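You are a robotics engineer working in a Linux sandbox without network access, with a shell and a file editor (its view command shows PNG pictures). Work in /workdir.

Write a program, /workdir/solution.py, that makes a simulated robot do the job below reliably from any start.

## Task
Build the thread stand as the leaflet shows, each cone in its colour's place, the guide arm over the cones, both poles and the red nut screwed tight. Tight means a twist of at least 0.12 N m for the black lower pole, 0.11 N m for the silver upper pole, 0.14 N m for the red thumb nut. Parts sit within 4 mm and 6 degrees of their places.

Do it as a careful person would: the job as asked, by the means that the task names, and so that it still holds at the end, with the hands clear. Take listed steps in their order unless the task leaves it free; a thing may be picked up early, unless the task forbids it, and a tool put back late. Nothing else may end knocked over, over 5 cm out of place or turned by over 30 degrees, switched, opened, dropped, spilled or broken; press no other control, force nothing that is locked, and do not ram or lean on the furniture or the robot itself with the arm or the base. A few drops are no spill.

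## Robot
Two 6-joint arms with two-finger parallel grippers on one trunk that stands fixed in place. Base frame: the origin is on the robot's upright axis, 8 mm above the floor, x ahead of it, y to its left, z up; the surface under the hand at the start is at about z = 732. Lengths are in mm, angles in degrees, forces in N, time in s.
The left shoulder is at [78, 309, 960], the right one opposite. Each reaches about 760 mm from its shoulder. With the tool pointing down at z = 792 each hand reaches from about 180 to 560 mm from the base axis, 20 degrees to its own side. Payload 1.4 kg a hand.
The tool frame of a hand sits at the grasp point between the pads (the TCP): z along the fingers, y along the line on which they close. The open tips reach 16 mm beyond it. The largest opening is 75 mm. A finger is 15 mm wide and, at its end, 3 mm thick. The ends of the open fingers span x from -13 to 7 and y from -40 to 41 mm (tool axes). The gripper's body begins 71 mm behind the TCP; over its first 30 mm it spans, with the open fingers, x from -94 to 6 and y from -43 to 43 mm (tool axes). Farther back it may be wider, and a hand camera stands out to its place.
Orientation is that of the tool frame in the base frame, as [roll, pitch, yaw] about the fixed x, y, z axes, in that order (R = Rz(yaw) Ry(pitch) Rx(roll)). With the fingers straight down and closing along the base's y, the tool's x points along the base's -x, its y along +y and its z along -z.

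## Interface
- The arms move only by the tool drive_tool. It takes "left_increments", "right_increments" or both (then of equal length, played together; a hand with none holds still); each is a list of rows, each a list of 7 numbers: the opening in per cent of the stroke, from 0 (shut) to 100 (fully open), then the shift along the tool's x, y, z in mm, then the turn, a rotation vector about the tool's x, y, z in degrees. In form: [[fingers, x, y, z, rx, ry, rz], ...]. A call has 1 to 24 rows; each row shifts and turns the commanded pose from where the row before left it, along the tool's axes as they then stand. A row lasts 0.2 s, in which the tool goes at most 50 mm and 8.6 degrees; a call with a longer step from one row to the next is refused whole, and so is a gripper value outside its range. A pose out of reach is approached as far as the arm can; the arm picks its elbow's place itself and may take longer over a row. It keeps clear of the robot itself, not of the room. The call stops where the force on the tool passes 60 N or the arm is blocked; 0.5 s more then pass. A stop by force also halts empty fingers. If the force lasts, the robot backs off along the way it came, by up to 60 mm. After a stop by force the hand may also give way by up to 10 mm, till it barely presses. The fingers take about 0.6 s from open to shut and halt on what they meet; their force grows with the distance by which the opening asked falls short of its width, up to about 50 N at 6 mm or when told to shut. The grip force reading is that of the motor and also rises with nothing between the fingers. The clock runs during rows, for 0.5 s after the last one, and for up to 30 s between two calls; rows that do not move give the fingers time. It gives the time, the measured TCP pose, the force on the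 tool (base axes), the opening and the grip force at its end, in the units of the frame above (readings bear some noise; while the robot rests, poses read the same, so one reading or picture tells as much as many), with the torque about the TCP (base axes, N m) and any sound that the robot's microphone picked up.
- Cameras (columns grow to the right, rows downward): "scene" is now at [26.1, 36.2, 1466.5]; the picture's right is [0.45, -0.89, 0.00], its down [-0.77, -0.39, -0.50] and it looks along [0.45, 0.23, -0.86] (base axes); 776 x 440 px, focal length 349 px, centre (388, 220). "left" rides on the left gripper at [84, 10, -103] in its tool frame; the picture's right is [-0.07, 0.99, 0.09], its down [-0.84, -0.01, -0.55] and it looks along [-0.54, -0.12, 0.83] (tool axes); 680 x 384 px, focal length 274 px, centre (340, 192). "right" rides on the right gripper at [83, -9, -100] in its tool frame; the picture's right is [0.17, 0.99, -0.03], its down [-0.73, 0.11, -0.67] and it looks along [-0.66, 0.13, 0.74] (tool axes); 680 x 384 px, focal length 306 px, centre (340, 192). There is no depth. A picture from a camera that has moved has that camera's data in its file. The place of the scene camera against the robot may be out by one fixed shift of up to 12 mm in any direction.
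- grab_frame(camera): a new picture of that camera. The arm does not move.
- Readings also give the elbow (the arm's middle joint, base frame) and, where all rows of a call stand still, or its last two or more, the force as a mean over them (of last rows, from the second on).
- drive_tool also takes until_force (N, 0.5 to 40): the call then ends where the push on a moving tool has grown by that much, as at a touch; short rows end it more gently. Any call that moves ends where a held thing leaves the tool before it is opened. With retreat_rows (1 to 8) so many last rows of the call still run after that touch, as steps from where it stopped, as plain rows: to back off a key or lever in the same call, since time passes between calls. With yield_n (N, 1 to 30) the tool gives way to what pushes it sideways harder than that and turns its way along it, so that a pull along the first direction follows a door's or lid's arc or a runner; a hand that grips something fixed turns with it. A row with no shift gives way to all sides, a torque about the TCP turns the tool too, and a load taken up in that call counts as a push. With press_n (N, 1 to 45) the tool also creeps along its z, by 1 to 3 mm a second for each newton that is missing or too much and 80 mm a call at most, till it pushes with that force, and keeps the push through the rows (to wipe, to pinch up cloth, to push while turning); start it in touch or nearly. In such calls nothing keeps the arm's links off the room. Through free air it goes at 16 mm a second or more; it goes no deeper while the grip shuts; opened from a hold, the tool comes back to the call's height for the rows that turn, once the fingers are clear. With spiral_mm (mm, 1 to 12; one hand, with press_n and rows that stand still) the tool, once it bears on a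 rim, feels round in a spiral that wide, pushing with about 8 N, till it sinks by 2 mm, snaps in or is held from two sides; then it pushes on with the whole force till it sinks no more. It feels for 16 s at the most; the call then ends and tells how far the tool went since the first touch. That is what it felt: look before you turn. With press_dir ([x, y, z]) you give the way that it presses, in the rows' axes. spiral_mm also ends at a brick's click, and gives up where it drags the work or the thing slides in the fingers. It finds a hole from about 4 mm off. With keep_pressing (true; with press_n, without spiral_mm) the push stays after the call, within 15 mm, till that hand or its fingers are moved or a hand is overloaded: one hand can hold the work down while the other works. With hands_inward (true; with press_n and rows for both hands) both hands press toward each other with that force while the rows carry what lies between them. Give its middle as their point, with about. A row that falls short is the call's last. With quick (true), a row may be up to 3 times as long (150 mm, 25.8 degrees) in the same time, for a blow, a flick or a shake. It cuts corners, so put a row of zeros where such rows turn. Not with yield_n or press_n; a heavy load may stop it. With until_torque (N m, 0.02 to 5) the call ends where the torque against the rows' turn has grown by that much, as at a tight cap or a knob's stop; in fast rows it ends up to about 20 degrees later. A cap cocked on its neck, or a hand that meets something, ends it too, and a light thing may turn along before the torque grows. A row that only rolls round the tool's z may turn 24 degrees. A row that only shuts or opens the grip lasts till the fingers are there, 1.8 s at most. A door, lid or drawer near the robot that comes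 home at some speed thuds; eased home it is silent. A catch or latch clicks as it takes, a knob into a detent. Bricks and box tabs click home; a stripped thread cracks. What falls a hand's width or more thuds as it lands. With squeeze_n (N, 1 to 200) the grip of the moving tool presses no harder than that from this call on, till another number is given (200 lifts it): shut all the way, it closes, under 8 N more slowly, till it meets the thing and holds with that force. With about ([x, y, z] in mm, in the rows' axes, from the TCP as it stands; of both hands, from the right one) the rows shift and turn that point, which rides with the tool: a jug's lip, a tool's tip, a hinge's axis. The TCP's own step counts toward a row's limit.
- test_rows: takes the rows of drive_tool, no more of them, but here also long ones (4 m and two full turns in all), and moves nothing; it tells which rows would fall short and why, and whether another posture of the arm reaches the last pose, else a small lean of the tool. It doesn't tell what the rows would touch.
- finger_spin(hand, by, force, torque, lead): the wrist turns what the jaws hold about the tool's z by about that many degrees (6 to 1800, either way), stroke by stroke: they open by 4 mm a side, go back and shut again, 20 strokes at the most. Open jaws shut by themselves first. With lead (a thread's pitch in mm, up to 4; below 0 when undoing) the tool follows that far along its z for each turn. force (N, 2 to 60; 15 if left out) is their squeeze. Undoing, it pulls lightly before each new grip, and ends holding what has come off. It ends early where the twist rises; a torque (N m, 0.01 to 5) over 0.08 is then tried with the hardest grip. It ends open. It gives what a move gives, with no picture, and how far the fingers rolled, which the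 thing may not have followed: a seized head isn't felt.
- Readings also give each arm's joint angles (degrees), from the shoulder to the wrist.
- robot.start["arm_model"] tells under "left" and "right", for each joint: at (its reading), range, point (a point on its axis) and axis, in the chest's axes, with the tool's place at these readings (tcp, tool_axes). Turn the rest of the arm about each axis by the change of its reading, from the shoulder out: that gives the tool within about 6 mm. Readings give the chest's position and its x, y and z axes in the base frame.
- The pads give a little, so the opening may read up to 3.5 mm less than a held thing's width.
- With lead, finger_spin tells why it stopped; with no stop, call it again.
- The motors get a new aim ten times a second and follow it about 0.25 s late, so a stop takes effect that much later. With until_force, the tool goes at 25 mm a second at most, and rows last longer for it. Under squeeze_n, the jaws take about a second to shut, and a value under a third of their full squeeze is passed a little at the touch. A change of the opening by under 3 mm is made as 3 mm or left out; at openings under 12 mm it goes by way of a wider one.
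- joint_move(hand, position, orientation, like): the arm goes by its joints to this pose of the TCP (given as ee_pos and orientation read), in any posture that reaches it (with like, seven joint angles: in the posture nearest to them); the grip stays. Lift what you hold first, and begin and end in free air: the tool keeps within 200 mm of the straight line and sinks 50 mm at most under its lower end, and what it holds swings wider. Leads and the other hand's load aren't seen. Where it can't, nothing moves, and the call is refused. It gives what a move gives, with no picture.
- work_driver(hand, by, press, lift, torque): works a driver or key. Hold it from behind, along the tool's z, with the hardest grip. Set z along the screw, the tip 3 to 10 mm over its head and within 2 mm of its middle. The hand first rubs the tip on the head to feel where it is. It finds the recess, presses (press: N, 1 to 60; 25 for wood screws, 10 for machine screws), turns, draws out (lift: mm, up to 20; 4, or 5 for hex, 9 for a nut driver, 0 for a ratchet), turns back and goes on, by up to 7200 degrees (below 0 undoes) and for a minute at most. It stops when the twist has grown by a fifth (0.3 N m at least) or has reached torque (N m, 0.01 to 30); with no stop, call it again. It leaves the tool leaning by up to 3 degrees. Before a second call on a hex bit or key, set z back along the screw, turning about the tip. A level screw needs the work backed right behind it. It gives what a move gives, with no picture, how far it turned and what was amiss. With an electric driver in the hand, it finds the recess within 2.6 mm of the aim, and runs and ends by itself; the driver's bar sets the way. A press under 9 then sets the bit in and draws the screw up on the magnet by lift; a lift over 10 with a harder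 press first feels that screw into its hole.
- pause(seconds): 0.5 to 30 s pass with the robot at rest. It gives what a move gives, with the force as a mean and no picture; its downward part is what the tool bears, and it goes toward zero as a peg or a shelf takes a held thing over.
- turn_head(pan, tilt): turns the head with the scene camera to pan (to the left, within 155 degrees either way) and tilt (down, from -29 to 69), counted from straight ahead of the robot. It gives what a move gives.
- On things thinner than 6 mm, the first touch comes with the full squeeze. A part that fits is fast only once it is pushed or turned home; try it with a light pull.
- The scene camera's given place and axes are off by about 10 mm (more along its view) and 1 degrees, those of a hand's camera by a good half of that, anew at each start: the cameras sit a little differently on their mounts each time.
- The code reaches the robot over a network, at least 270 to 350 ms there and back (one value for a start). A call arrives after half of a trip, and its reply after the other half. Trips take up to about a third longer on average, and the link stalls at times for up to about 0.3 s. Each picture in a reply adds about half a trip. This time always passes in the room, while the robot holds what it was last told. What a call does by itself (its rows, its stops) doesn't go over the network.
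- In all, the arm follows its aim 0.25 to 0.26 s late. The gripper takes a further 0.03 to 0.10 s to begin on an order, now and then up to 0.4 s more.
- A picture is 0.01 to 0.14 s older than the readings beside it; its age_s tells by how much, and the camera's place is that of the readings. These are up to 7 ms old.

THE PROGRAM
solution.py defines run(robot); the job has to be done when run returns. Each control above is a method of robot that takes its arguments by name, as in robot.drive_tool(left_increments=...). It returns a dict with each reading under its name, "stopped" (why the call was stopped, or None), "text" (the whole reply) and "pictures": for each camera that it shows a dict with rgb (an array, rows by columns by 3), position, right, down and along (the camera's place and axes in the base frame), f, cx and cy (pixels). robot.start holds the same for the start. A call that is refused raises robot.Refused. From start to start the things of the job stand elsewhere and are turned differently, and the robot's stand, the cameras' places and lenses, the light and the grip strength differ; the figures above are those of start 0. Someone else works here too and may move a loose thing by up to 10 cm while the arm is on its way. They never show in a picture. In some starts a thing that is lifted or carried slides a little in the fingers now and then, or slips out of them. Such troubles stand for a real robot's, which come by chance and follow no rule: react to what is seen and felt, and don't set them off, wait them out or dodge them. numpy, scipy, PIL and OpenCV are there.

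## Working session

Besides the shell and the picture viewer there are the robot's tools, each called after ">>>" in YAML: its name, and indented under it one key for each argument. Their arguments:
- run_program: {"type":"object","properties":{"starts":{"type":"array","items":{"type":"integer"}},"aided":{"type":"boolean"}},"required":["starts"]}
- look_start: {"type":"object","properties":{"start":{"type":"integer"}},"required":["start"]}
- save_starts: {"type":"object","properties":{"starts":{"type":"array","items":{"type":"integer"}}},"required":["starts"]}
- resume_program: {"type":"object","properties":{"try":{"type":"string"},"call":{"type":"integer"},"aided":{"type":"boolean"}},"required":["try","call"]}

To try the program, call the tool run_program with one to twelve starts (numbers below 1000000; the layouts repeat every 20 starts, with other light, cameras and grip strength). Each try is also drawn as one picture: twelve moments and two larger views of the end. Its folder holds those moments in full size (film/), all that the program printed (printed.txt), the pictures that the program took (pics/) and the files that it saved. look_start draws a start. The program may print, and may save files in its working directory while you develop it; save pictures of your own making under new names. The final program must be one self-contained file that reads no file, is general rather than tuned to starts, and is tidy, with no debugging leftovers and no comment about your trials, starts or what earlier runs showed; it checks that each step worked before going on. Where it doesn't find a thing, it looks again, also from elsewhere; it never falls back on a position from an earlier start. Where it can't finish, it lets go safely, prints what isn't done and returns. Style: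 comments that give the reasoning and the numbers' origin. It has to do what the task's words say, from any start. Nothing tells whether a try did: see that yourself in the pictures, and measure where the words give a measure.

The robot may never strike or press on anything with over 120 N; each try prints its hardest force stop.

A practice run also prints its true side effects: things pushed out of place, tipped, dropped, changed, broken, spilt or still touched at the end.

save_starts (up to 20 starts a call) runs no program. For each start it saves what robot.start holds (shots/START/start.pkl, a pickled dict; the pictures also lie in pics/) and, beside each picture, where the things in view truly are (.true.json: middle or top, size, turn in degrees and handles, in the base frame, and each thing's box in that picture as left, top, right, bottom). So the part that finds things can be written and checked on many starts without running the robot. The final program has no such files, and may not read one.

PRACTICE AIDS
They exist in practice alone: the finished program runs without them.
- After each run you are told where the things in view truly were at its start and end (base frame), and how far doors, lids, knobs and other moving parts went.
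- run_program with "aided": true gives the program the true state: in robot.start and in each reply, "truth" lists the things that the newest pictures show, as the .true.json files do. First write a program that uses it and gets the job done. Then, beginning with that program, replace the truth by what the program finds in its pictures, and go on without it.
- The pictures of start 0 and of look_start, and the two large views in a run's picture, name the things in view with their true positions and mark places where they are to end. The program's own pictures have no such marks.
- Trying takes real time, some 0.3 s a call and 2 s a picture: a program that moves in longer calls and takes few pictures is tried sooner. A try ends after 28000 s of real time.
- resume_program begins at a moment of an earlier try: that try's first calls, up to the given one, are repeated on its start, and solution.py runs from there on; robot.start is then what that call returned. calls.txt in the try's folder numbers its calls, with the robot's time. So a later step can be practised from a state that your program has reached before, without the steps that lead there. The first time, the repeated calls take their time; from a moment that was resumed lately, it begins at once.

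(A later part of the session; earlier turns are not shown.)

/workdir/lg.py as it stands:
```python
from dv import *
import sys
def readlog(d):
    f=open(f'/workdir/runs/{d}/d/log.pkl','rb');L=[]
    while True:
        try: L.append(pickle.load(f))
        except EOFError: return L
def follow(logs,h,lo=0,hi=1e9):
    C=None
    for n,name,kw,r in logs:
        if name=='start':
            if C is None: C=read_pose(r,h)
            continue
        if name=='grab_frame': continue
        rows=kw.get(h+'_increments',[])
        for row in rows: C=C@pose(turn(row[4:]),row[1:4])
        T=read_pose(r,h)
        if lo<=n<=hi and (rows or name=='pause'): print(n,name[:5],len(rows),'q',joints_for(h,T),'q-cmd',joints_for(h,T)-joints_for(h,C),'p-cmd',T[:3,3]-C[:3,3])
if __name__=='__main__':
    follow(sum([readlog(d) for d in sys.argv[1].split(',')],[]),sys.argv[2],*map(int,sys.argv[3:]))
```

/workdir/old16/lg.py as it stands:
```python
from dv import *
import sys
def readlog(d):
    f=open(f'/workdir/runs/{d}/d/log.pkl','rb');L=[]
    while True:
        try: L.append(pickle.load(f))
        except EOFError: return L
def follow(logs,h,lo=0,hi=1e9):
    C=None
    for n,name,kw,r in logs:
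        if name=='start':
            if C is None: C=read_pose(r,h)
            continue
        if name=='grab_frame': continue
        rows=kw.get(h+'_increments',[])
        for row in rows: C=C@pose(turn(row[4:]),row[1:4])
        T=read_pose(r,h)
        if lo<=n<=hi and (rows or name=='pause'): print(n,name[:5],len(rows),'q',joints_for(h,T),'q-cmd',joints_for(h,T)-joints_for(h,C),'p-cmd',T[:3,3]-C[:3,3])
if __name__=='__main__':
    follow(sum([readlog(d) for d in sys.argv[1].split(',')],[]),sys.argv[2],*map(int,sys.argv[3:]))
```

```bash
cd /workdir && cp -r src src_bak8 && python3 dl.py 032_start44 50 | cut -c1-2600
```

```text
441 4 fit_part lower pol : 72 lower pole [587 -174 758] 21 r h95 p66 True ; 85 DROP lower pole [661 -114 127 ] ; 85 !! right None ; 95 examined lower pole 0.35 [590 -115 821 ] (([696, -95, 744 ]), 90) False ; 103 examined lower pole 0.47 [692 -140 744] (([701, -107, 744]), 90) False ; 111 examined lower pole 0.42 [680 -137 769] (([649 , -129, 744]), 90) False ; 122 examined lower pole 0.91 [616 -124 821 ] (([647, -129, 801 ]), 0) True ; 122 lower pole [647 -129 736 ] 28 r h95 p66 True ; 146 rest [-0 -0 -7.54] m 0 F [0.0, -0.7, 2.7] 16 ; 150 left [-0 -0 -7.33] m 1 F [5.1, 5.2, -1.6] 34
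441 6 fit_part spindle t : 260 spindle [485 -84 743] 1 l h60 p36 True ; 275 DROP spindle [539 59 76] ; 275 !! left None ; 286 rod 1.11 ; 286 examined spindle 0.67 [531 105 757 ] (([537, 102, 755]), 89) True ; 286 spindle [504 -126 743] 2 r h60 p36 True ; 321 rest [0 -0 -15] m 0 F [-1.8, -1.9, 2.7] 6.5 ; 324 left [0 -0 -14] m 0 F [5.1, 4.4, -0.8] 25
441 end t=1117 real 946  : 328 spindle [524 -169 743] 9 l h60 p54 True ; 344 DROP spindle [605 -39 207] ; 344 !! left None ; 356 rod 0.81 ; 356 examined spindle 0.57 [476 -6.06 739] (([490, -10, 724]), 91) True ; 356 !! no hand can bring a spindle to its seat ; 367 rod 0.79 ; 367 examined spindle 0.61 [477 -6.77 739] (([489 , -9.19, 722]), 93) True ; 378 rod 0.56 ; 378 examined spindle 0.58 [478 44 787] (([501, 53 , 753]), 95) True ; 378 !! no hand can bring a spindle to its seat ; 389 rod 0.80 ; 389 examined spindle 0.56 [483 -2.99 739] (([478, -1.17, 724]), 95) True ; 400 rod 0.60 ; 400 examined spindle 0.63 [479 44 787] (([447 , 29, 788]), 0) False ; 400 spindle [447 29 736] 1 l h60 p36 True ; 420 !! spindle slipped out of the fingers ; 427 examined spindle 0.00 [525 -36 739] 0 False ; 428 examined spindle 0.00 [476 -60 739] 0 False ; 436 rod 0.57 ; 436 examined spindle 0.59 [475 46 787 ] (([461 , -37, 774]), 54) True ; 436 spindle [433 -68 743] 18 r h60 p60 True ; 448 !! spindle is no longer where it was ; 459 rod 0.51 ; 459 examined spindle 0.46 [281 182 787] (([315, 188, 747]), 117) True ; 461 examined spindle 0.00 [496 -51 739] 0 False ; 469 rod 0.55 ; 469 examined spindle 0.42 [480 43 787] (([480, 43, 788]), 0) False ; 478 rod 0.97 ; 478 examined spindle 0.74 [500 47 739] (([538, 105, 755 ]), 79) True ; 478 !! no hand can bring a spindle to its seat ; 490 rod 0.76 ; 490 examined spindle 0.62 [476 -5.6 739] (([486, -7.1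 , 728]), 90) True ; 492 examined spindle 0.00 [484 167 739] 0 False ; 500 rod 0.46 ; 500 examined spindle 0.00 [456 -57 745] 0 False ; 503 examined spindle 0.00 [435 -78 739] 0 False ; 505 examined spindle 0.00 [479 99 739] 0 False ; 514 rod 0.27 ; 514 examined spindle 0.26 [597 -87 808] (([594, -70, 808]), 0) False ; 523 rod 0.64 ; 523 examined spindle 0.52 [559 313 739] (([595, 258, 753]), 81) True ; 523 !! no hand can bring a spindle to its seat ; 527 examined spindle 0.00 [491 250 739] 0 False ; 528 examined spindle 0.00 [461 -250 739] 0 False ; 530 examined spindle 0.00 [445 -215 739] 0 False ; 532 examined spindle 0.00 [483 149 739] 0 False ; 534 examined spindle 0.00 [488 222 739] 0 False ; 542 rod 0.80 ; 542 examined spindle 0.61 [458 18 739] (([483, -0.77, 735]), 96) True
442 4 fit_part lower pol : 71 lower pole [526 -74 756] 3 l h95 p36 True ; 87 DROP lower pole [548 -3 57] ; 87 !! left None ; 100 examined lower pole 1.00 [570 31 744 ] (([573, 42, 744]), 90) False ; 100 lower pole [555 -19 744] 295 r h95 p132 [[-0 0 0. ] [373 -47 744]] ; 128 examined lower pole 0.98 [327 3.11 744] (([327, 3.77, 743]), 90) False ; 128 lower pole [371 -44 743] 73 r h95 p56 True ; 159 rest [-0 -0 -7 ] m 0 F [4.0, 4.3, 2.9] 16 ; 163 left [0 -0 -6.95] m 0 F [1.8, 1.7, -0.2] 34
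442 6 fit_part spindle t : 278 spindle [465 -103 743] 1 r h60 p36 True ; 292 DROP spindle [480 63 46] ; 292 !! right None ; 305 rod 0.93 ; 305 examined spindle 0.66 [487 81 757] (([489, 81, 753]), 94) True ; 305 spindle [494 -141 743] 2 r h60 p36 True ; 339 rest [0 0 -14] m 1 F [-4.9, -5.6, 2.1] 6.6 ; 342 left [-0 0 -15 ] m 0 F [3.7, 4.4, -1.7] 25
442 end t=1254 real 1264 : 346 spindle [522 -179 743] 12 l h60 p56 True ; 366 DROP spindle [578 -149 177] ; 366 !! left None ; 378 rod 1.01 ; 378 examined spindle 0.58 [530 -121 760] (([538, -119, 762 ]), 88) True ; 378 spindle [501 -82 760] 216 l h60 p138 [[0 -0 0. ] [276 39 740]] ; 389 !! way to the spindle isn't free ; 393 spindle [502 -83 758 ] 230 l h25 p126 [[0 -0 0. ] [276 39 740]] ; 428 rod 0.78 ; 428 examined spindle 0.58 [310 -2.65 740] (([312, -4.35, 734]), 93) True ; 428 !! no hand can bring a spindle to its seat ; 438 rod 0.14 ; 438 examined spindle 0.00 [524 -129 760] 0 False ; 446 rod 0.47 ; 446 examined spindle 0.00 [260 723 739] 0 False ; 449 examined spindle 0.00 [434 -217 739] 0 False ; 457 rod 0.66 ; 457 examined spindle 0.66 [460 43 788 ] (([481 , 61, 764]), 122) True ; 466 rod 0.21 ; 466 examined spindle 0.00 [485 -746 739] 0 False ; 475 rod 0.60 ; 475 examined spindle 0.53 [545 98 739] (([530, 87, 753]), 74) True ; 475 spindle [468 104 792 ] 200 r h25 p-72 [[-0 -0 0. ] [451 -9 740]] ; 516 rod 0.78 ; 516 examined spindle 0.81 [416 -34 740] (([458, -2.75, 724]), 93) True ; 516 !! no hand can bring a spindle to its seat ; 526 rod 0.77 ; 526 examined spindle 0.64 [452 -12 739] (([452 , -4.41, 737]), 94) True ; 528 examined spindle 0.00 [437 109 739] 0 False ; 536 rod 0.65 ; 536 examined spindle 0.65 [424 44 788] (([442 , -30, 795]), 86) True ; 536 spindle [402 -64 791] 158 r h60 p90 [[0 0 0. ] [278 -267 740]]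 ; 546 forgot [('spindle', [408, -66])] found 11 ; 546 !! spindle is no longer where it was ; 551 examined spindle 0.00 [488 -55 739] 0 False ; 558 rod 0.66 ; 558 examined spindle 0.75 [315 63 788] (([304, 1.32, 742]), 91) True ; 558 spindle [270 41 743 ] 74 r h60 p56 True ; 564 !! way to the spindle isn't free ; 567 !! no hand can bring a spindle to its seat ; 573 examined spindle 0.00 [455 -245 739] 0 False ; 581 rod 0.87 ; 581 examined spindle 0.46 [404 -185 734] (([407, -186, 734]), 98) True ; 584 examined spindle 0.00 [506 -41 739] 0 False ; 592 rod 0.87 ; 592 examined spindle 0.58 [416 -41 788] (([449, -6.51, 739]), 92) True ; 601 rod 1.13 ; 601 examined spindle 0.92 [664 382 739] (([667, 380, 747]), 90) True ; 601 FAILED Traceback (most recent call last):
443 4 fit_part lower pol : 72 lower pole [570 -204 765] 20 l h95 p66 True ; 90 DROP lower pole [610 -136 57] ; 90 !! left None ; 103 examined lower pole 0.96 [665 33 753] (([666, 33, 753]), 90) False ; 103 lower pole [605 57 753] 301 l h95 p138 [[0 0 0. ] [336 -115 753]] ; 129 forgot [('lower pole', [336, -116])] found 15 ; 138 examined lower pole 1.00 [384 -87 753] (([383, -87, 753]), 90) False ; 138 lower pole [437 -51 753] 84 l h95 p78 True ; 152 > stopped in row 1 (left hand): the held thing left the tool ; 152 !! left stopped in row 1 (left hand): the held thing left the tool ; 164 examined lower pole 1.00 [391 -83 753] (([381, -89, 753]), 90) False ; 164 lower pole [436 -53 753] 84 l h95 p78 True ; 181 > stopped in row 5 (left hand): the held thing left the tool ; 181 !! lower pole slipped out of the fingers ; 193 examined lower pole 1.00 [381 -88 753] (([381, -89, 753]), 90) False ; 193 lower pole [435 -53 753] 83 l h95 p78 True ; 208 > stopped in row 1 (left hand): the held thing left the tool ; 208 !! left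 stopped in row 1 (left hand): the held thing left the tool ; 220 examined lower pole 1.00 [375 -81 754] (([374, -82, 754]), 90) False ; 220 lower pole [429 -47 754] 78 l h95 p66 True ; 250 rest [0 0 -7.51] m 0 F [-5.9, 1.4, -0.5] 16 ; 254 left [-0 0 -7.52] m 0 F [5.6, -0.8, -2.5] 34
443 6 fit_part spindle t : 348 spindle [535 -129 753] 6 l h60 p45 True ; 363 DROP spindle [652 79 63] ; 363 !! left None ; 376 rod 1.14 ; 376 examined spindle 0.75 [651 108 767] (([650, 109, 765]), 95) True ; 376 spindle [513 -171 754] 6 l h60 p48 True ; 404 rest [1 1. 0.56] m 0 F [-0.9, 1.1, 8.3] 6.6 ; 421 rest [-1 -0 -14] m 0 F [-5.6, 1.9, 4.0] 6.6 ; 424 left [0 0 -14] m 0 F [4.5, -1.1, -0.3] 25
443 end t=1335 real 1237 : 427 spindle [491 -214 753] 11 l h60 p54 True ; 445 DROP spindle [627 14 145] ; 445 !! left None ; 457 rod 0.80 ; 457 examined spindle 0.69 [540 96 749] (([552, 94, 733]), 91) True ; 457 !! no hand can bring a spindle to its seat ; 467 rod 0.87 ; 467 examined spindle 0.68 [538 99 749 ] (([555, 93, 730]), 92) True ; 475 rod 0.43 ; 475 examined spindle 0.00 [538 99 749] 0 False ; 478 examined spindle 0.00 [544 142 749] 0 False ; 486 rod 0.77 ; 486 examined spindle 0.62 [528 147 761] (([533 , 143, 760]), 92) True ; 486 !! no hand can bring a spindle to its seat ; 491 examined spindle 0.00 [609 90 749] 0 False ; 492 examined spindle 0.00 [501 176 749 ] 0 False ; 500 rod 1.07 ; 500 examined spindle 0.51 [696 318 749] (([694 , 361 , 746]), 92) True ; 509 rod 0.75 ; 509 examined spindle 0.59 [501 165 766] (([522 , 151, 761]), 91) True ; 509 spindle [482 184 762] 221 l h60 p108 [[0 -0 0. ] [332 36 749]] ; 514 !! way to the spindle isn't free ; 518 !! no hand can bring a spindle to its seat ; 530 rod 0.45 ; 530 examined spindle 0.00 [529 -81 749] 0 False ; 539 rod 0.73 ; 539 examined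 spindle 0.68 [500 168 764] (([523 , 150, 761]), 92) True ; 548 rod 0.71 ; 548 examined spindle 0.44 [321 860 749] (([318 , 919, 770 ]), 65) True ; 558 rod 0.54 ; 558 examined spindle 0.97 [574 -110 749] (([569, -117, 762 ]), 91) True ; 558 spindle [481 183 763] 225 l h60 p96 [[0 -0 0. ] [332 36 749]] ; 578 !! spindle slipped out of the fingers ; 591 rod 0.84 ; 591 examined spindle 0.84 [554 101 749] (([600, 120, 768 ]), 90) True ; 591 spindle [522 -95 766] 246 r h60 p114 [[-0 0 0. ] [407 -36 749]] ; 611 !! spindle slipped out of the fingers ; 618 examined spindle 0.00 [402 -191 749] 0 False ; 619 examined spindle 0.00 [496 -186 770] 0 False ; 627 rod 0.44 ; 627 examined spindle 0.00 [587 -110 749] 0 False ; 636 rod 0.72 ; 636 examined spindle 0.71 [498 166 768] (([524, 149, 762]), 91) True ; 636 spindle [483 182 762] 218 l h60 p102 [[0 -0 0. ] [332 36 749]] ; 645 FAILED [Seat("spindle", foot, (*at, FOOT_TOP), FOOT_TOP - SPINDLE_REST) for at in FOOT_HOL
444 4 fit_part lower pol : 70 lower pole [503 -351 766] 5 r h95 p42 True ; 84 DROP lower pole [637 -265 171 ] ; 84 !! right None ; 95 examined lower pole 0.97 [544 -217 754] (([543, -216, 754 ]), 90) False ; 95 lower pole [595 -255 754 ] 192 r h95 p-42 [[0. 0. 1. ] [390 0. 746]] ; 122 examined lower pole 0.94 [388 0.2 809] (([388 , 0.36, 811]), 0) False ; 122 lower pole [388 0 746] 1 l h95 p36 True ; 157 rest [0 0 -5.63] m 0 F [-4.1, 2.7, -1.8] 15 ; 161 left [0 0 -6.68] m 1 F [6.3, -2.4, 1.3] 34
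444 6 fit_part spindle t : 286 spindle [421 -250 753] 3 r h60 p36 True ; 303 DROP spindle [477 -163 71] ; 303 !! right None ; 306 forgot [('eyelet', [557, -148])] found 19 ; 314 rod 0.85 ; 314 examined spindle 0.68 [623 -190 749] (([626, -184, 746 ]), 92) True ; 314 spindle [420 -297 753] 1 r h60 p36 True ; 345 rest [0 0 -10] m 1 F [1.2, 2.4, 5.1] 6.3 ; 354 rest [0 0 -10] m 1 F [0.8, 1.2, 7.7] 6.3 ; 363 rest [0 0 -10] m 1 F [-1.6, -1.0, 12] 6.3 ; 376 rest [-0 0 -1.49] m 1 F [-2.2, -2.3, -0.8] 6.3 ; 394 rest [-0 0 -2 ] m 1 F [1.5, 0.3, -0.1] 6.3 ; 403 rest [0 0 -11] m 1 F [-3.8, -3.4, -0.4] 6.3 ; 421 rest [5 2 0.23] m 1 F [-2.6, -2.3, 0.1] 6.3 ; 435 rest [3 -1 -0 ] m 1 F [-5.4, -5.1, 0.7] 6.3 ; 454 rest [-0 0 -16 ] m 1 F [-0.4, 1.7, 4.0] 6.3 ; 457 left [0 -0 -14] m 0 F [4.7, 3.8, -1.9] 25
444 end t=1238 real 1249 : 461 spindle [418 -344 754] 2 r h60 p36 True ; 476 DROP spindle [546 -282 197] ; 476 !! right None ; 487 rod 0.69 ; 487 examined spindle 0.65 [349 -146 749] (([351, -145, 749]), 95) True ; 487 !! no hand can bring a spindle to its seat ; 498 rod 0.74 ; 498 examined spindle 0.62 [328 -150 749 ] (([351, -147, 751]), 95) True ; 507 rod 0.81 ; 507 examined spindle 0.52 [460 -219 749] (([449, -217, 761]), 85) True ; 507 !! no hand can bring a spindle to its seat ; 521 rod 0.81 ; 521 examined spindle 0.57 [461 -220 749] (([443, -219, 760]), 84) True ; 524 examined spindle 0.00 [465 -226 749] 0 False ; 532 rod 0.72 ; 532 examined spindle 0.73 [336 -148 749] (([352, -146 , 749]), 90) True ; 532 !! no hand can bring a spindle to its seat ; 545 rod 0.85 ; 545 examined spindle 0.38 [624 -186 738] (([628, -184, 728]), 95) True ; 548 examined spindle 0.00 [480 -61 749] 0 False ; 556 rod 0.70 ; 556 examined spindle 0.62 [336 -148 749] (([353, -146, 749]), 96) True ; 558 examined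 spindle 0.00 [537 -99 749] 0 False ; 567 rod 0.30 ; 567 examined spindle 0.00 [380 331 749] 0 False ; 575 rod 1.06 ; 575 examined spindle 0.73 [678 305 749] (([702, 374, 736]), 85) True ; 575 !! no hand can bring a spindle to its seat ; 585 rod 0.72 ; 585 examined spindle 0.71 [336 -148 749] (([351, -146, 750]), 92) True ; 593 rod 0.32 ; 593 examined spindle 0.00 [448 -380 770] 0 False ; 602 rod 0.84 ; 602 examined spindle 0.54 [625 -184 738] (([623, -187, 739 ]), 95) True ; 602 !! no hand can bring a spindle to its seat ; 613 rod 0.65 ; 613 examined spindle 0.64 [508 -368 770] (([524, -367 , 746]), 61) True ; 615 examined spindle 0.00 [324 -368 749] 0 False ; 623 rod 0.86 ; 623 examined spindle 0.46 [624 -187 737] (([627, -185, 730]), 95) True ; 632 rod 0.87 ; 632 examined spindle 0.74 [619 -189 749] (([625, -186, 746 ]), 92) True ; 632 !! no hand can bring a spindle to its seat ; 643 rod 0.69 ; 643 examined spindle 0.63 [509 -364 770 ] (([519, -383, 752]), 74) True ; 651 rod 0.45 ; 651 examined spindle 0.00 [513 -278 770] 0 False ; 660 rod 0.83 ; 660 examined spindle 0.62 [623 -186 739 ] (([621 , -188, 746]), 93) True ; 660 FAILED Traceback (most recent call last):
446 end t=388 real 511 c : 70 lower pole [539 -228 757] 7 r h95 p48 True ; 86 DROP lower pole [657 -130 178] ; 86 !! right None ; 96 examined lower pole 0.98 [556 -151 821] (([591, -153 , 766]), 90) False ; 96 !! no hand can bring a lower pole to its seat ; 105 examined lower pole 0.53 [556 -151 821] (([620, -160, 745]), 90) False ; 116 examined lower pole 0.89 [592 -151 786] (([591, -153, 766]), 90) False ; 116 !! no hand can bring a lower pole to its seat ; 127 examined lower pole 0.95 [593 -151 790] (([591, -153, 766]), 90) False ; 127 !! no hand can bring a lower pole to its seat ; 137 examined lower pole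 0.93 [590 -150 795 ] (([591, -153, 766]), 90) False ; 137 !! no hand can bring a lower pole to its seat ; 147 examined lower pole 0.94 [593 -151 791] (([591, -153, 766 ]), 90) False ; 147 !! no hand can bring a lower pole to its seat ; 158 examined lower pole 0.93 [593 -151 788] (([591, -153, 766]), 90) False ; 158 !! no hand can bring a lower pole to its seat ; 171 examined lower pole 0.98 [598 -150 792] (([591, -153, 766]), 90) False ; 171 FAILED Traceback (most recent call last):
448 4 fit_part lower pol : 91 lower pole [566 -210 761] 13 r h95 p51 True ; 107 DROP lower pole [604 -103 60] ; 107 !! right None ; 118 examined lower pole 0.99 [636 -61 748] (([636, -60, 748]), 90) False ; 118 lower pole [604 -117 748] 256 r h95 p132 [[0 0 0. ] [300 -101 748]] ; 123 forgot [('eyelet', [658, -68])] found 12 ; 131 > stopped in row 5 (right hand): the held thing left the tool ; 131 !! right stopped in row 5 (right hand): the held thing left the tool ; 143 examined lower pole 0.99 [642 -48 748] (([642, -47, 748]), 90) False ; 143 lower pole [608 -103 748] 259 r h95 p132 [[0 0 0. ] [300 -101 748]] ; 170 examined lower pole 1.00 [350 -57 748] (([341, -64, 748]), 90) False ; 170 lower pole [392 -23 748] 78 l h95 p72 True ; 204 rest [-8 -6 3.07] m 0 F [2.5, -0.6, -2.7] 16 ; 224 rest [-6 32 -5 ] m 0 F [0.8, 0.0, 2.0] 16 ; 247 rest [0 8 5.99] m 0 F [-0.7, 0.7, -3.0] 16 ; 267 rest [-10 2 -6.59] m 0 F [2.7, -1.5, -0.4] 16 ; 275 !! lower pole has turned in the fingers ; 299 rest [-0 -0 11] m 0 F [0.6, 0.3, -3.8] 16 ; 303 !! out of the left arm's reach ; 331 examined lower pole 0.98 [356 -41 749] (([364, -33, 749]), 90) False ; 331 lower pole [315 -76 749] 64 r h95 p84 True ; 361 rest [-0 -1 -3.32] m 0 F [1.9, 3.0, -3.7] 16 ; 369 rest [0 -0 -7.96] m 1 F [-0.6, -1.7, 1.0] 16 ; 373 left [0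 -0 -7 ] m 0 F [3.3, 3.9, -1.8] 34
448 6 fit_part spindle t : 474 spindle [511 -143 748] 4 l h60 p42 True ; 489 DROP spindle [540 -40 74] ; 489 !! left None ; 493 forgot [('eyelet', [719, -139])] found 19 ; 501 rod 0.79 ; 501 examined spindle 0.78 [796 -133 744 ] (([797, -133, 744]), 90) True ; 501 spindle [497 -188 748] 8 l h60 p51 True ; 532 rest [0 -0 -15] m 1 F [-2.6, 2.8, 2.7] 6.5 ; 535 left [0 0 -14] m 1 F [3.5, -2.8, -1.3] 25
448 end t=1434 real 1500 : 539 spindle [482 -234 748] 7 r h60 p36 True ; 553 DROP spindle [588 -156 145] ; 553 !! right None ; 564 rod 1.05 ; 564 examined spindle 0.39 [410 -86 792] (([408, -119, 793]), 0) False ; 574 rod 0.76 ; 574 examined spindle 0.52 [535 -113 793] (([509, -128, 793]), 0) False ; 574 spindle [509 -128 741] 9 r h85 p36 True ; 579 forgot [('spindle', [509, -129])] found 11 ; 579 !! spindle is no longer where it was ; 590 rod 0.33 ; 590 examined spindle 0.00 [518 -263 765 ] 0 False ; 592 examined spindle 0.00 [478 187 744 ] 0 False ; 600 rod 0.77 ; 600 examined spindle 0.59 [532 -112 793] (([568, -127, 759]), 97) True ; 600 !! no hand can bring a spindle to its seat ; 614 rod 0.77 ; 614 examined spindle 0.58 [521 -109 793] (([560, -124, 760]), 100) True ; 623 rod 1.05 ; 623 examined spindle 0.54 [480 -19 793] (([467, 54, 757]), 84) True ; 623 !! no hand can bring a spindle to its seat ; 634 rod 0.60 ; 634 examined spindle 0.44 [390 174 748] (([393 , 179 , 739]), 96) True ; 636 examined spindle 0.00 [475 107 744] 0 False ; 644 rod 1.02 ; 644 examined spindle 0.58 [417 -85 792] (([453, -108, 762]), 102) True ; 653 rod 1.09 ; 653 examined spindle 0.78 [458 -14 792] (([468, 51 , 756]), 93) True ; 653 spindle [467 103 759] 271 l h25 p126 [[-0 -0 0. ] [367 -3 744]] ; 666 > stops so far: 1, the hardest at 66 N | stopped in row 1 (left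 hand): the force on the to ; 666 !! left hand is blocked ; 667 > stops so far: 1, the hardest at 66 N ; 671 !! no hand can bring a spindle to its seat ; 676 > stops so far: 1, the hardest at 66 N ; 683 rod 0.77 ; 683 examined spindle 0.37 [531 -112 792] (([518, -139, 793]), 0) False ; 684 > stops so far: 1, the hardest at 66 N ; 692 rod 1.01 ; 692 examined spindle 0.85 [464 -15 792] (([466, 62, 760]), 91) True ; 693 > stops so far: 1, the hardest at 66 N ; 701 rod 0.42 ; 701 examined spindle 0.00 [488 -124 764] 0 False ; 702 > stops so far: 1, the hardest at 66 N ; 709 rod 0.60 ; 709 examined spindle 0.58 [515 -16 744] (([515, -13, 738]), 108) True ; 709 spindle [468 114 759] 240 r h25 p-72 [[-0 -0 0. ] [388 -5 744]] ; 710 > stops so far: 1, the hardest at 66 N ; 732 !! spindle slipped out of the fingers ; 733 > stops so far: 1, the hardest at 66 N ; 740 examined spindle 0.00 [476 162 744] 0 False
```

```bash
cd /workdir && cat src/h_plan.py src/j_main.py
```

```text
# ----------------------------------------------------------------------------
# Choosing grips. The stand is too far and too high for fingers that point straight
# down, so they lean forward. They always close level, across the part's axis.
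# ----------------------------------------------------------------------------
class Grip:
    """How a kind of part is held. places: where on its axis the pads may take it, and how far
    behind their tips (low parts get the very tips); lift: what frees it from where it stands."""

    def __init__(self, places, width, squeeze, lift=30.0):
        self.places, self.width, self.squeeze, self.lift = places, width, squeeze, lift
        self.gap = min(STROKE, width + 18)


HARD = 200      # as a squeeze: no limit, which gives about 50 N
GRIPS = {
    "lower pole": Grip([(95, 11), (65, 11), (30, 11)], 16.5, HARD),
    "upper pole": Grip([(70, 11), (45, 11), (22, 11)], 15.0, HARD),
    "spindle": Grip([(60, 11), (85, 11), (25, 11)], 7.4, HARD, lift=55), "dish": Grip([(9, 0)], 20.2, 40),
    "centre": Grip([(12, 0), (20, 0), (20, 7)], 35.0, 30), "guide arm": Grip([(9.5, 0)], 20.6, 50),
    "nut": Grip([(8, 0), (13, 3.5)], 28.5, 26), "eyelet": Grip([(9.5, 0), (12.5, 3.5)], 13.8, 25),
    "foot": Grip([(FOOT_TOP + 5.5, 0)], 23.0, HARD, lift=0), **{cone: Grip([(76, 9)], 46.0, 25) for cone in CONES},
}
YAWS = np.array(sorted(range(-100, 101, 10), key=abs))      # from the arm's own direction
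PITCHES = sorted({*range(-180, 180, 6), 45, 51, 56})    # finer where the arm reaches farthest
BEST_PITCH = 36     # leaves the wrist mid-range over the stand and the camera a good view


def tool_at(point, yaw, pitch, bite, floor=0.0):
    """The tool pose that has a point between the pads, bite behind the tips, which stay off the floor.
    At the very tips it is the lower corner of a leaning pad that holds."""
    R = tool_turn(yaw, pitch)
    T = pose(R, point - R @ (0 if bite else pitch / 12, 0, 15 - bite))
    return shifted(T, Z * max(0.0, floor + 1.5 - apply(T, TIP_CORNERS)[:, 2].min()))


class Hold(NamedTuple):
    """A hand's place on a part; pitch counts from the part's axis, side from the guide arm's bar."""
    hand: str
    height: float
    bite: float
    pitch: float
    side: float = None

    def tool(self, thing, T, yaw, lean=0.0):
        """The tool pose with the part at T, its axis leaning by lean toward the hand's heading yaw."""
        floor = (thing.shape.cloud @ T[2, :3]).min() * thing.scale() + T[2, 3]
        point = apply(T, (thing.axis + Z * self.height) * thing.scale())
        return tool_at(point, yaw, wrap(self.pitch - lean), self.bite, floor)


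class Seat:
    """Where a part goes: its axis meets the point `at` of the thing `on`, and from there it sinks
    by depth, the last mm of that (thread) by being screwed."""

    def __init__(self, kind, on, at, depth, thread=0.0):
        self.kind, self.on, self.at = kind, on, at
        self.depth, self.free = depth * on.scale(), (depth - thread) * on.scale()
        self.friction = [0.08]      # N m that the arm reads while the part turns freely

    def entry(self):
        return self.on.point(self.at)

    def pose(self, thing, sunk):
        """The pose of the part when it has sunk so far; it heads as the foot does."""
        R = self.on.root().pose()[:3, :3]
        return pose(R, self.entry() - Z * sunk - R @ thing.axis * thing.scale())


def backed_off(T):
    """Where the hand waits before it takes a part and after it has let go."""
    return shifted(T, Z * 12 - 45 * T[:3, 2])


def access_cost(room, T, gap, lift, limit=np.inf):
    """How awkward it is to reach a tool pose from behind and to go straight up from it; inf if it can't be
    done or is above limit. A stretched arm strays, so a straight elbow counts."""
    arm, poses = room.arm, [backed_off(T), T, shifted(T, Z * lift)]
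    cost = abs(wrap(yaw_of(T) - heading(T[:3, 3] - arm.root))) / 4
    q = arm.solve(T) if cost < limit else None
    if joint_room(q) < 0:
        return np.inf
    least = min(joint_room(q), *(joint_room(arm.solve(P)) for P in poses[::2]))
    cost += 1.2 * max(0, 15 - least) + 0.6 * max(0, 60 - q[2])
    clear = room.around(q, gap, 20) if least >= 0 and cost < limit else 0
    if clear > 3.5 and cost + 3 * (20 - clear) < limit:
        clear = room.along(poses, gap, clear)
    return cost + 3 * (20 - clear) if clear > 3.5 else np.inf


def fits_hand(thing, T, tool):
    """Whether the part at T stays clear of the palm and the camera."""
    P = apply(T, thing.shape.cloud * thing.scale())
    return all(shape.distance(apply(inv(B), P)).min() > 5 for shape, B, _ in hand_bodies(tool, 0)[2:])


FALLEN = 35     # degrees; a part that is tilted less only leans on something


def on_its_side(T):
    return FALLEN < tilt_of(T) < 180 - FALLEN


def stances(T, root):
    """(yaw, lean): the headings from which level jaws can take a part at T, and how far it leans that way."""
    axis, spin = T[:3, 2], heading(T[:3, 0])
    if on_its_side(T):
        return [(heading(axis), tilt_of(T)), (heading(axis) + 180, -tilt_of(T))]
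    axes = [(yaw, turn(-Z * yaw) @ axis) for yaw in spin + np.round(heading(T[:3, 3] - root) - spin, -1) + YAWS]
    return [(yaw, np.arctan2(ahead, up) / RAD) for yaw, (ahead, aside, up) in axes if abs(aside) < np.sin(11 * RAD)]


class Stop:
    """A pose in which a part rests, with (cost, yaw, lean) for each Hold that a hand can have on it there."""

    def __init__(self, world, thing, T, lift, only=None, reserved=()):
        self.pose, self.ways, grip = T, {}, GRIPS[thing.kind]
        for hand in (hand for hand in HANDS if norm(level(T[:3, 3] - ROOTS[hand])) < 820):
            room = Room(world, hand, [thing], True, reserved)
            for (yaw, lean), place, pitch in itertools.product(stances(T, ROOTS[hand]), grip.places, PITCHES):
                side = round(yaw - heading(T[:3, 0])) % 360 if thing.kind == "guide arm" else None
                hold = Hold(hand, *place, pitch, side)
                upright = abs(lean) < FALLEN
                if -45 < wrap(pitch - lean) < 85 and (hold.bite or upright) and (only is None or hold in only):
                    extra = 4 * grip.places.index(place) + abs(pitch - BEST_PITCH) / 4 * upright
                    tool, limit = hold.tool(thing, T, yaw, lean), self.ways.get(hold, [np.inf])[0] - extra
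                    cost = access_cost(room, tool, grip.gap, lift, limit)
                    if cost < limit and fits_hand(thing, T, tool):
                        self.ways[hold] = cost + extra, yaw, lean
        self.cost = min((way[0] for way in self.ways.values()), default=np.inf)


class Carry(NamedTuple):
    cost: float
    hold: Hold
    source: Stop
    target: Stop


def easiest_carry(source, target):
    costs = {hold: way[0] + target.ways[hold][0] for hold, way in source.ways.items() if hold in target.ways}
    hold = min(costs, key=costs.get, default=None)
    return Carry(costs.get(hold, np.inf), hold, source, target)


def free_poses(world, thing, R):
    """Roomy poses on the table: between the arms, and close in front of each, where its wrist turns farthest.
    R is the part's turn as the nearer arm sees it."""
    others = KDTree(np.vstack([t.point(t.shape.cloud)[:, :2] for t in world.things if t is not thing]))
    own, options = thing.shape.cloud[::len(thing.shape.cloud) // 80 + 1] * thing.scale(), []
    for spot in itertools.product(range(250, 600, 20), range(-400, 620, 20), [world.table_z()]):
        if max(depth_in(patch, spot) for patch in world.table_patches) > 25 + thing.shape.radius:
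            away = turn(Z * heading(spot - ROOTS[nearest_hand(spot)]))
            T = shifted(resting_pose(thing.kind, away @ R, thing.scale()), spot)
            room = others.query(apply(T, own)[:, :2])[0].min()
            options += [(min(room, 70), T)] * int(room > 18)
    best = {np.argmax([room - 0.35 * norm(T[:2, 3] - wish) for room, T in options])
            for wish in ((380, 0), (300, 0), (470, 0), (320, 300), (320, -300)) if options}
    return [options[i][1] for i in best]


def table_stops(world, thing, tilts, only=None, reserved=()):
    """Stops on the bare table, with the part's top tilted so far away from the arm or toward it."""
    return [Stop(world, thing, T, 30, only, reserved) for tilt in tilts
            for spin in ((0, -90, 90, 180) if thing.kind == "guide arm" else (0, 180) if tilt % 180 else (0,))
            for T in free_poses(world, thing, turn(Z * spin) @ turn(Y * tilt))]


def rests(thing):
    """The tilts at which a part may be put down. One that stands on its head is righted by way of lying.
    The wrist can't quite lay it flat from there, but it sinks onto its side from 14 degrees short."""
    tilt, upright = tilt_of(thing.pose()), [0] * (thing.kind != "spindle")
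    if thing.kind not in FALLEN_TILTS or (tilt < FALLEN and upright):
        return upright
    flat = FALLEN_TILTS[thing.kind][-1]
    return upright + ([flat, flat + 14, 180] if tilt > 180 - FALLEN else [flat])


def plan_carry(world, thing, goal, detours=True):
    """The first Carry on the easiest way to a goal Stop, with the cost of the whole way (inf if there is none).
    Where no one hold suits both ends, the part is set down on the table and taken anew."""
    source = Stop(world, thing, thing.pose(), GRIPS[thing.kind].lift)
    direct = easiest_carry(source, goal)
    detour = 90 if "pole" in thing.kind else 40     # a pole left standing by itself may topple
    if not detours or direct.cost <= source.cost + goal.cost + detour:
        return direct
    stops = table_stops(world, thing, rests(thing))
    best = {stop: easiest_carry(stop, goal) for stop in [source, *stops]}
    for _, a, b in itertools.product(range(3), best, stops):
        first = easiest_carry(a, b)
        if first.cost + detour + best[b].cost < best[a].cost:
            best[a] = first._replace(cost=first.cost + detour + best[b].cost)
    return best[source]


def plan_strokes(world, thing):
    """(Hold, first yaw, last yaw) of the widest clockwise stroke on a part that is screwed."""
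    grip, T, best = GRIPS[thing.kind], thing.pose(), (-np.inf, None)
    for hand in HANDS:
        room = Room(world, hand, [thing], close_work=True)
        for pitch, place in itertools.product(range(0, 85, 6), grip.places[:2]):
            hold, run = Hold(hand, *place, pitch), []
            for yaw in heading(T[:3, 3] - room.arm.root) + np.arange(-50, 51, 10):
                tool = hold.tool(thing, shifted(T, -Z * 4), yaw)      # it sinks as it is screwed
                q = room.arm.solve(tool)
                free = (joint_room(q) > 5 and room.around(q, grip.gap, 12) > 10 and fits_hand(thing, T, tool)
                        and joint_room(room.arm.solve(backed_off(shifted(tool, Z * 6)))) > 1)
                run = run + [(yaw, q[2])] if free else []
                merit = len(run) - abs(pitch - BEST_PITCH) / 20 - max(0, 60 - min([60] + [e for _, e in run])) / 7
                if len(run) > 2 and merit > best[0]:
                    best = merit, (hold, run[-1][0], run[0][0])
    if best[1] is None:
        raise Trouble("no hand can turn the %s" % thing.kind)
    return best[1]


def plan_pinch(world, guide, swing_by):
    """(hand, tool pose) at which shutting fingers swing the guide arm so far, or as far as they open."""
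    rooms = {hand: Room(world, hand, close_work=True) for hand in HANDS}
    for limit in (14, 9, 5):
        T = turned(guide.pose(), Z * np.clip(swing_by, -limit, limit), guide.point(guide.axis))
        pinches = [(hand, tool_at(apply(T, at), heading(T[:3, 0]) + spin + back, pitch, 6))
                   for at, spin in (((0, -8, 2), 90), ((-70, -36.8, 2), 0), ((70, -36.8, 2), 0))
                   for hand, back, pitch in itertools.product(HANDS, (0, 180), (24, 36, 48))]
        costs = [access_cost(rooms[hand], tool, STROKE, 10) for hand, tool in pinches]
        if min(costs) < np.inf:
            debug(" pinch", limit, np.argmin(costs) // 12, "%.0f" % min(costs))
            return pinches[np.argmin(costs)]
    raise NoWay("no hand can swing the guide arm")


# ----------------------------------------------------------------------------
# The job.
# ----------------------------------------------------------------------------
def clear_hands(rig, at_any_rate=False):
    """Get both arms free of the work, put down what they still hold, and park them. A spindle that
    can't be laid flat stays in the hand, unless it has to go; then it is left to sink from a slant."""
    world = rig.world
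    for hand in sorted(HANDS, key=lambda hand: world.held(hand) is not None):
        arm = rig.arms[hand]
        with suppress(Trouble):
            check_hold(rig, hand)
        rig.relax(hand)
        thing = world.held(hand)
        if thing is None and rig.opening[hand] == 0:
            rig.fingers(hand, min(STROKE, arm.gap + 15))
        room, T = Room(world, hand), arm.pose()
        if room.around(arm.q) < 10:
            ways = [shifted(T, Z * up) for up in (30, 60, 110)] + [backed_off(T)] * (thing is None)
            with suppress(Trouble):
                rig.line(hand, max(ways, key=lambda way: room.along([between(T, way, 0.8), way], enough=20)), step=8)
        for tilt in rests(thing) + [75, 60, 45] * (at_any_rate and thing.kind == "spindle") if thing else ():
            if world.held(hand):
                for stop in sorted(table_stops(world, thing, [tilt], [rig.holds[hand]]), key=lambda stop: stop.cost):
                    with suppress(NoWay):
                        if stop.ways and world.held(hand):
                            set_down(rig, hand, stop)
        with suppress(NoWay):
            rig.park(hand)


def persist(rig, step, *arguments, tries=8):
    """Do a step; after trouble, get clear, look again and repeat it."""
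    for done in range(1, tries + 1):
        try:
            return step(rig, *arguments)
        except Trouble as trouble:
            if done == tries:
                raise
            print("Trying again:", trouble)
            with suppress(Trouble):
                clear_hands(rig, done > 1)
            overlook(rig)


def set_aside(rig, thing, reserved=()):
    """Move a loose part to a free place on the table."""
    source = Stop(rig.world, thing, thing.pose(), 30)
    stops = table_stops(rig.world, thing, rests(thing), reserved=reserved)
    carry = min((easiest_carry(source, stop) for stop in stops), key=lambda carry: carry.cost, default=None)
    if carry is None or carry.hold is None:
        raise Trouble("no hand can set the %s aside" % thing.kind)
    debug("aside", thing.kind, thing.pose()[:3, 3], carry.hold, carry.target.pose[:3, 2:].T)
    take(rig, thing, carry)
    set_down(rig, carry.hold.hand, carry.target)


def touches(thing, carrier):
    return carrier.shape.distance(apply(inv(carrier.pose()), thing.point(thing.shape.cloud))).min() < 2


def unload(rig, carrier):
    """Move what lies on the guide arm or the foot to the table."""
    for thing in loose_parts(rig.world):
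        if thing in rig.world.things and thing.kind not in CARRIERS and touches(thing, carrier):
            set_aside(rig, thing)


FARTHEST_STUD = 600     # mm from a shoulder; by the arm's model, the top of the stand is out of reach beyond 630
FOOT_LEEWAY = 38        # mm that the foot may be slid: well inside the 5 cm that the task allows


def draw_foot_closer(rig, origin):
    """Slide a foot that stands too far away toward the nearer arm, by its boss."""
    world, foot = rig.world, rig.world.one("foot")
    T = foot.pose()
    root = rig.arms[nearest_hand(foot.point(foot.axis))].frames()[0, :3, 3]
    away = level(foot.point(foot.axis) - root)
    others = np.vstack([t.point(t.shape.cloud) for t in world.things if t is not foot])
    shifts = [np.zeros(3)] + [shift for length in (14, 21, 29, FOOT_LEEWAY - 2) for shift in ring(length, 0, 24)
                              if norm(level(T[:3, 3] + shift - origin)) < FOOT_LEEWAY
                              and foot.shape.distance(apply(inv(shifted(T, shift)), others) / foot.scale()).min() > 10]
    shift = min(shifts, key=lambda shift: norm(away + shift))
    if norm(away) < FARTHEST_STUD or norm(away + shift) > norm(away) - 12:
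        return
    carry = easiest_carry(Stop(world, foot, T, 0), Stop(world, foot, shifted(T, shift), 0))
    if carry.hold:
        hand, arm = carry.hold.hand, rig.arms[carry.hold.hand]
        debug("draw", norm(away), shift, carry.hold)
        take(rig, foot, carry)
        goal = shifted(arm.pose(), shift)
        rig.line(hand, goal, step=3, touching=True)
        # It takes about 10 N, for which the soft arm has to aim a centimetre farther.
        lag = level(goal[:3, 3] - arm.pose()[:3, 3])
        rig.line(hand, shifted(goal, unit(lag) * min(norm(lag), 14)), step=2, touching=True)
        let_go(rig, hand, world.table, shifted(T, level(foot.pose()[:3, 3] - T[:3, 3])))
        rig.park(hand)
        overlook(rig)
        if not confirm(rig, hand, foot):
            raise Trouble("the foot doesn't show where it was slid to")
        debug("drawn", foot.pose()[:3, 3] - T[:3, 3], apart(T, foot.pose()))


def stand_before(foot, kind):
    """The bodies of the stand as far as it may be built when a part of this kind is fetched."""
    upper = BOSS_TOP + LOWER_SHOULDER
    stages = [("lower pole", [FOOT_STUD], BOSS_TOP), ("spindle", FOOT_HOLES, SPINDLE_REST),
              ("dish", FOOT_HOLES, FOOT_TOP), (CONES[0], FOOT_HOLES, CONE_REST), ("upper pole", [FOOT_STUD], upper),
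              ("guide arm", [np.subtract(FOOT_STUD, GUIDE_HUB)], upper + UPPER_SHOULDER)]
    count = {"lower pole": 0, "spindle": 2, "dish": 3, "centre": 3, "guide arm": 5, "nut": 6, "eyelet": 6}.get(kind, 4)
    return [(SHAPES[part], pose(foot.pose()[:3, :3], foot.point((*at, z))), foot.scale())
            for part, places, z in stages[:count] for at in places]


def clear_site(rig):
    """Bring forward the parts that the growing stand would shut in."""
    world, foot = rig.world, rig.world.one("foot")
    unload(rig, foot)
    for thing in loose_parts(world):
        if thing in world.things and norm(thing.point(thing.axis) - foot.point(foot.axis)) < 260:
            stand = stand_before(foot, thing.kind)
            later = Stop(world, thing, thing.pose(), 30, reserved=stand).cost
            if later > 45 and later > Stop(world, thing, thing.pose(), 30).cost + 35:
                set_aside(rig, thing, stand)


def fit_part(rig, seat):
    """Bring a loose part of the right kind to a seat. Returns it."""
    world, kind = rig.world, seat.kind
    overlook(rig)
    for _ in range(6):
        look_for(rig, kind)
        loose = [t for t in world.all(kind) if not t.built]
        if not loose:
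            raise Trouble("no loose %s can be found" % kind)
        if kind == "guide arm":
            unload(rig, loose[0])
        goal = Stop(world, loose[0], seat.pose(loose[0], seat.free), seat.free + 18)
        hand = next((hand for hand in HANDS if world.held(hand) in loose), None)
        if hand is None:
            loose.sort(key=lambda thing: plan_carry(world, thing, goal, False).cost if len(loose) > 1 else 0)
            loose.sort(key=lambda thing: not touches(thing, world.one("foot")))     # it would be in the others' way
            plans = ((thing, plan_carry(world, thing, goal)) for thing in loose)
            thing, carry = next(((thing, carry) for thing, carry in plans if carry.cost < np.inf), (None, None))
            if carry is None:
                for thing in [t for t in loose if t.parent is world.table and kind in world.missed]:
                    world.dismiss(thing)        # it may only have looked like the one that was missed
                raise Trouble("no hand can bring a %s to its seat" % kind)
            debug(kind, thing.pose()[:3, 3], "%.0f" % carry.cost, carry.hold, carry.target is goal or carry.target.pose[:3, 2:].T)
            hand = carry.hold.hand
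            take(rig, thing, carry)
            if carry.target is not goal:
                set_down(rig, hand, carry.target)
                continue
        if rig.holds[hand] not in goal.ways:
            raise Trouble("the seat of the %s is out of reach" % kind)
        thing = world.held(hand)
        leave(rig, hand, seat, insert(rig, hand, seat, goal.ways[rig.holds[hand]][1]))
        return thing
    raise Trouble("the %s doesn't get to its seat" % kind)


def fit_row(rig, seats):
    """Fill three seats, the farthest first, so that no hand has to reach over a finished one."""
    far = sorted(seats, key=lambda seat: -min(norm(seat.entry() - root) for root in ROOTS.values()))
    parts = {seat: persist(rig, fit_part, seat) for seat in far}
    return [parts[seat] for seat in seats]


def on_spindles(kinds, spindles, rest):
    """Seats on the spindles for parts that come to rest so high over the foot's underside."""
    return [Seat(kind, spindle, Z * SPINDLE_LENGTH, SPINDLE_LENGTH + SPINDLE_REST - rest)
            for kind, spindle in zip(kinds, spindles)]


STEPS = ("finding the kit", "the lower pole", "the spindles", "the dishes", "the centres", "the cones",
         "the upper pole", "the guide arm", "the nut", "the eyelets", "the last check")


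def build(rig):
    """The leaflet's steps in its order; yields after each of STEPS."""
    cones = persist(rig, survey, tries=3)
    foot = rig.world.one("foot")
    for origin in [foot.pose()[:3, 3]] * 2:       # twice, as the pads may slip off the tapered boss
        persist(rig, draw_foot_closer, origin, tries=3)
    persist(rig, clear_site, tries=4)
    yield
    seat = Seat("lower pole", foot, (*FOOT_STUD, STUD_TOP), *THREADS["lower pole"])
    lower = persist(rig, fit_part, seat)
    persist(rig, screw, lower, seat, tries=3)
    yield
    spindles = fit_row(rig, [Seat("spindle", foot, (*at, FOOT_TOP), FOOT_TOP - SPINDLE_REST) for at in FOOT_HOLES])
    yield
    for kinds, rest in ((["dish"] * 3, FOOT_TOP), (["centre"] * 3, CENTRE_REST), (cones, CONE_REST)):
        fit_row(rig, on_spindles(kinds, spindles, rest))
        yield
    seat = Seat("upper pole", lower, Z * LOWER_TOP, *THREADS["upper pole"])
    upper = persist(rig, fit_part, seat)
    persist(rig, screw, upper, seat, tries=3)
    yield
    guide = persist(rig, fit_part, Seat("guide arm", upper, Z * UPPER_TOP, UPPER_TOP - UPPER_SHOULDER))
    yield
    seat = Seat("nut", upper, Z * UPPER_TOP, *THREADS["nut"])
    nut = persist(rig, fit_part, seat)
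    persist(rig, screw, nut, seat, 1.5, tries=3)
    persist(rig, square, guide, tries=3)
    persist(rig, screw, nut, seat, tries=3)
    yield
    fit_row(rig, [Seat("eyelet", guide, (*at, GUIDE_TOP), EYELET_STEM) for at in GUIDE_HOLES])
    yield
    # A push at the bar's end can ease the threads below it. A twist of the nut passes through all three.
    persist(rig, screw, nut, seat, tries=3)
    if abs(persist(rig, skew, guide, tries=2)) > 6:
        raise Trouble("the guide arm has turned away from the cones")
    yield


def run(robot):
    rig, done = Rig(robot), 0
    try:
        for _ in build(rig):
            done += 1
        twists = ["%s %.2f N m" % (t.kind, t.twist) for t in rig.world.things if t.twist is not None]
        print("The thread stand is built. Tightened to: %s." % ", ".join(twists))
    except Exception as error:      # whatever it is, the hands have to be got clear
        print("Stopped: %s. Not done: %s." % (error, ", ".join(STEPS[done:])))
    with suppress(Trouble):
        clear_hands(rig, True)
```

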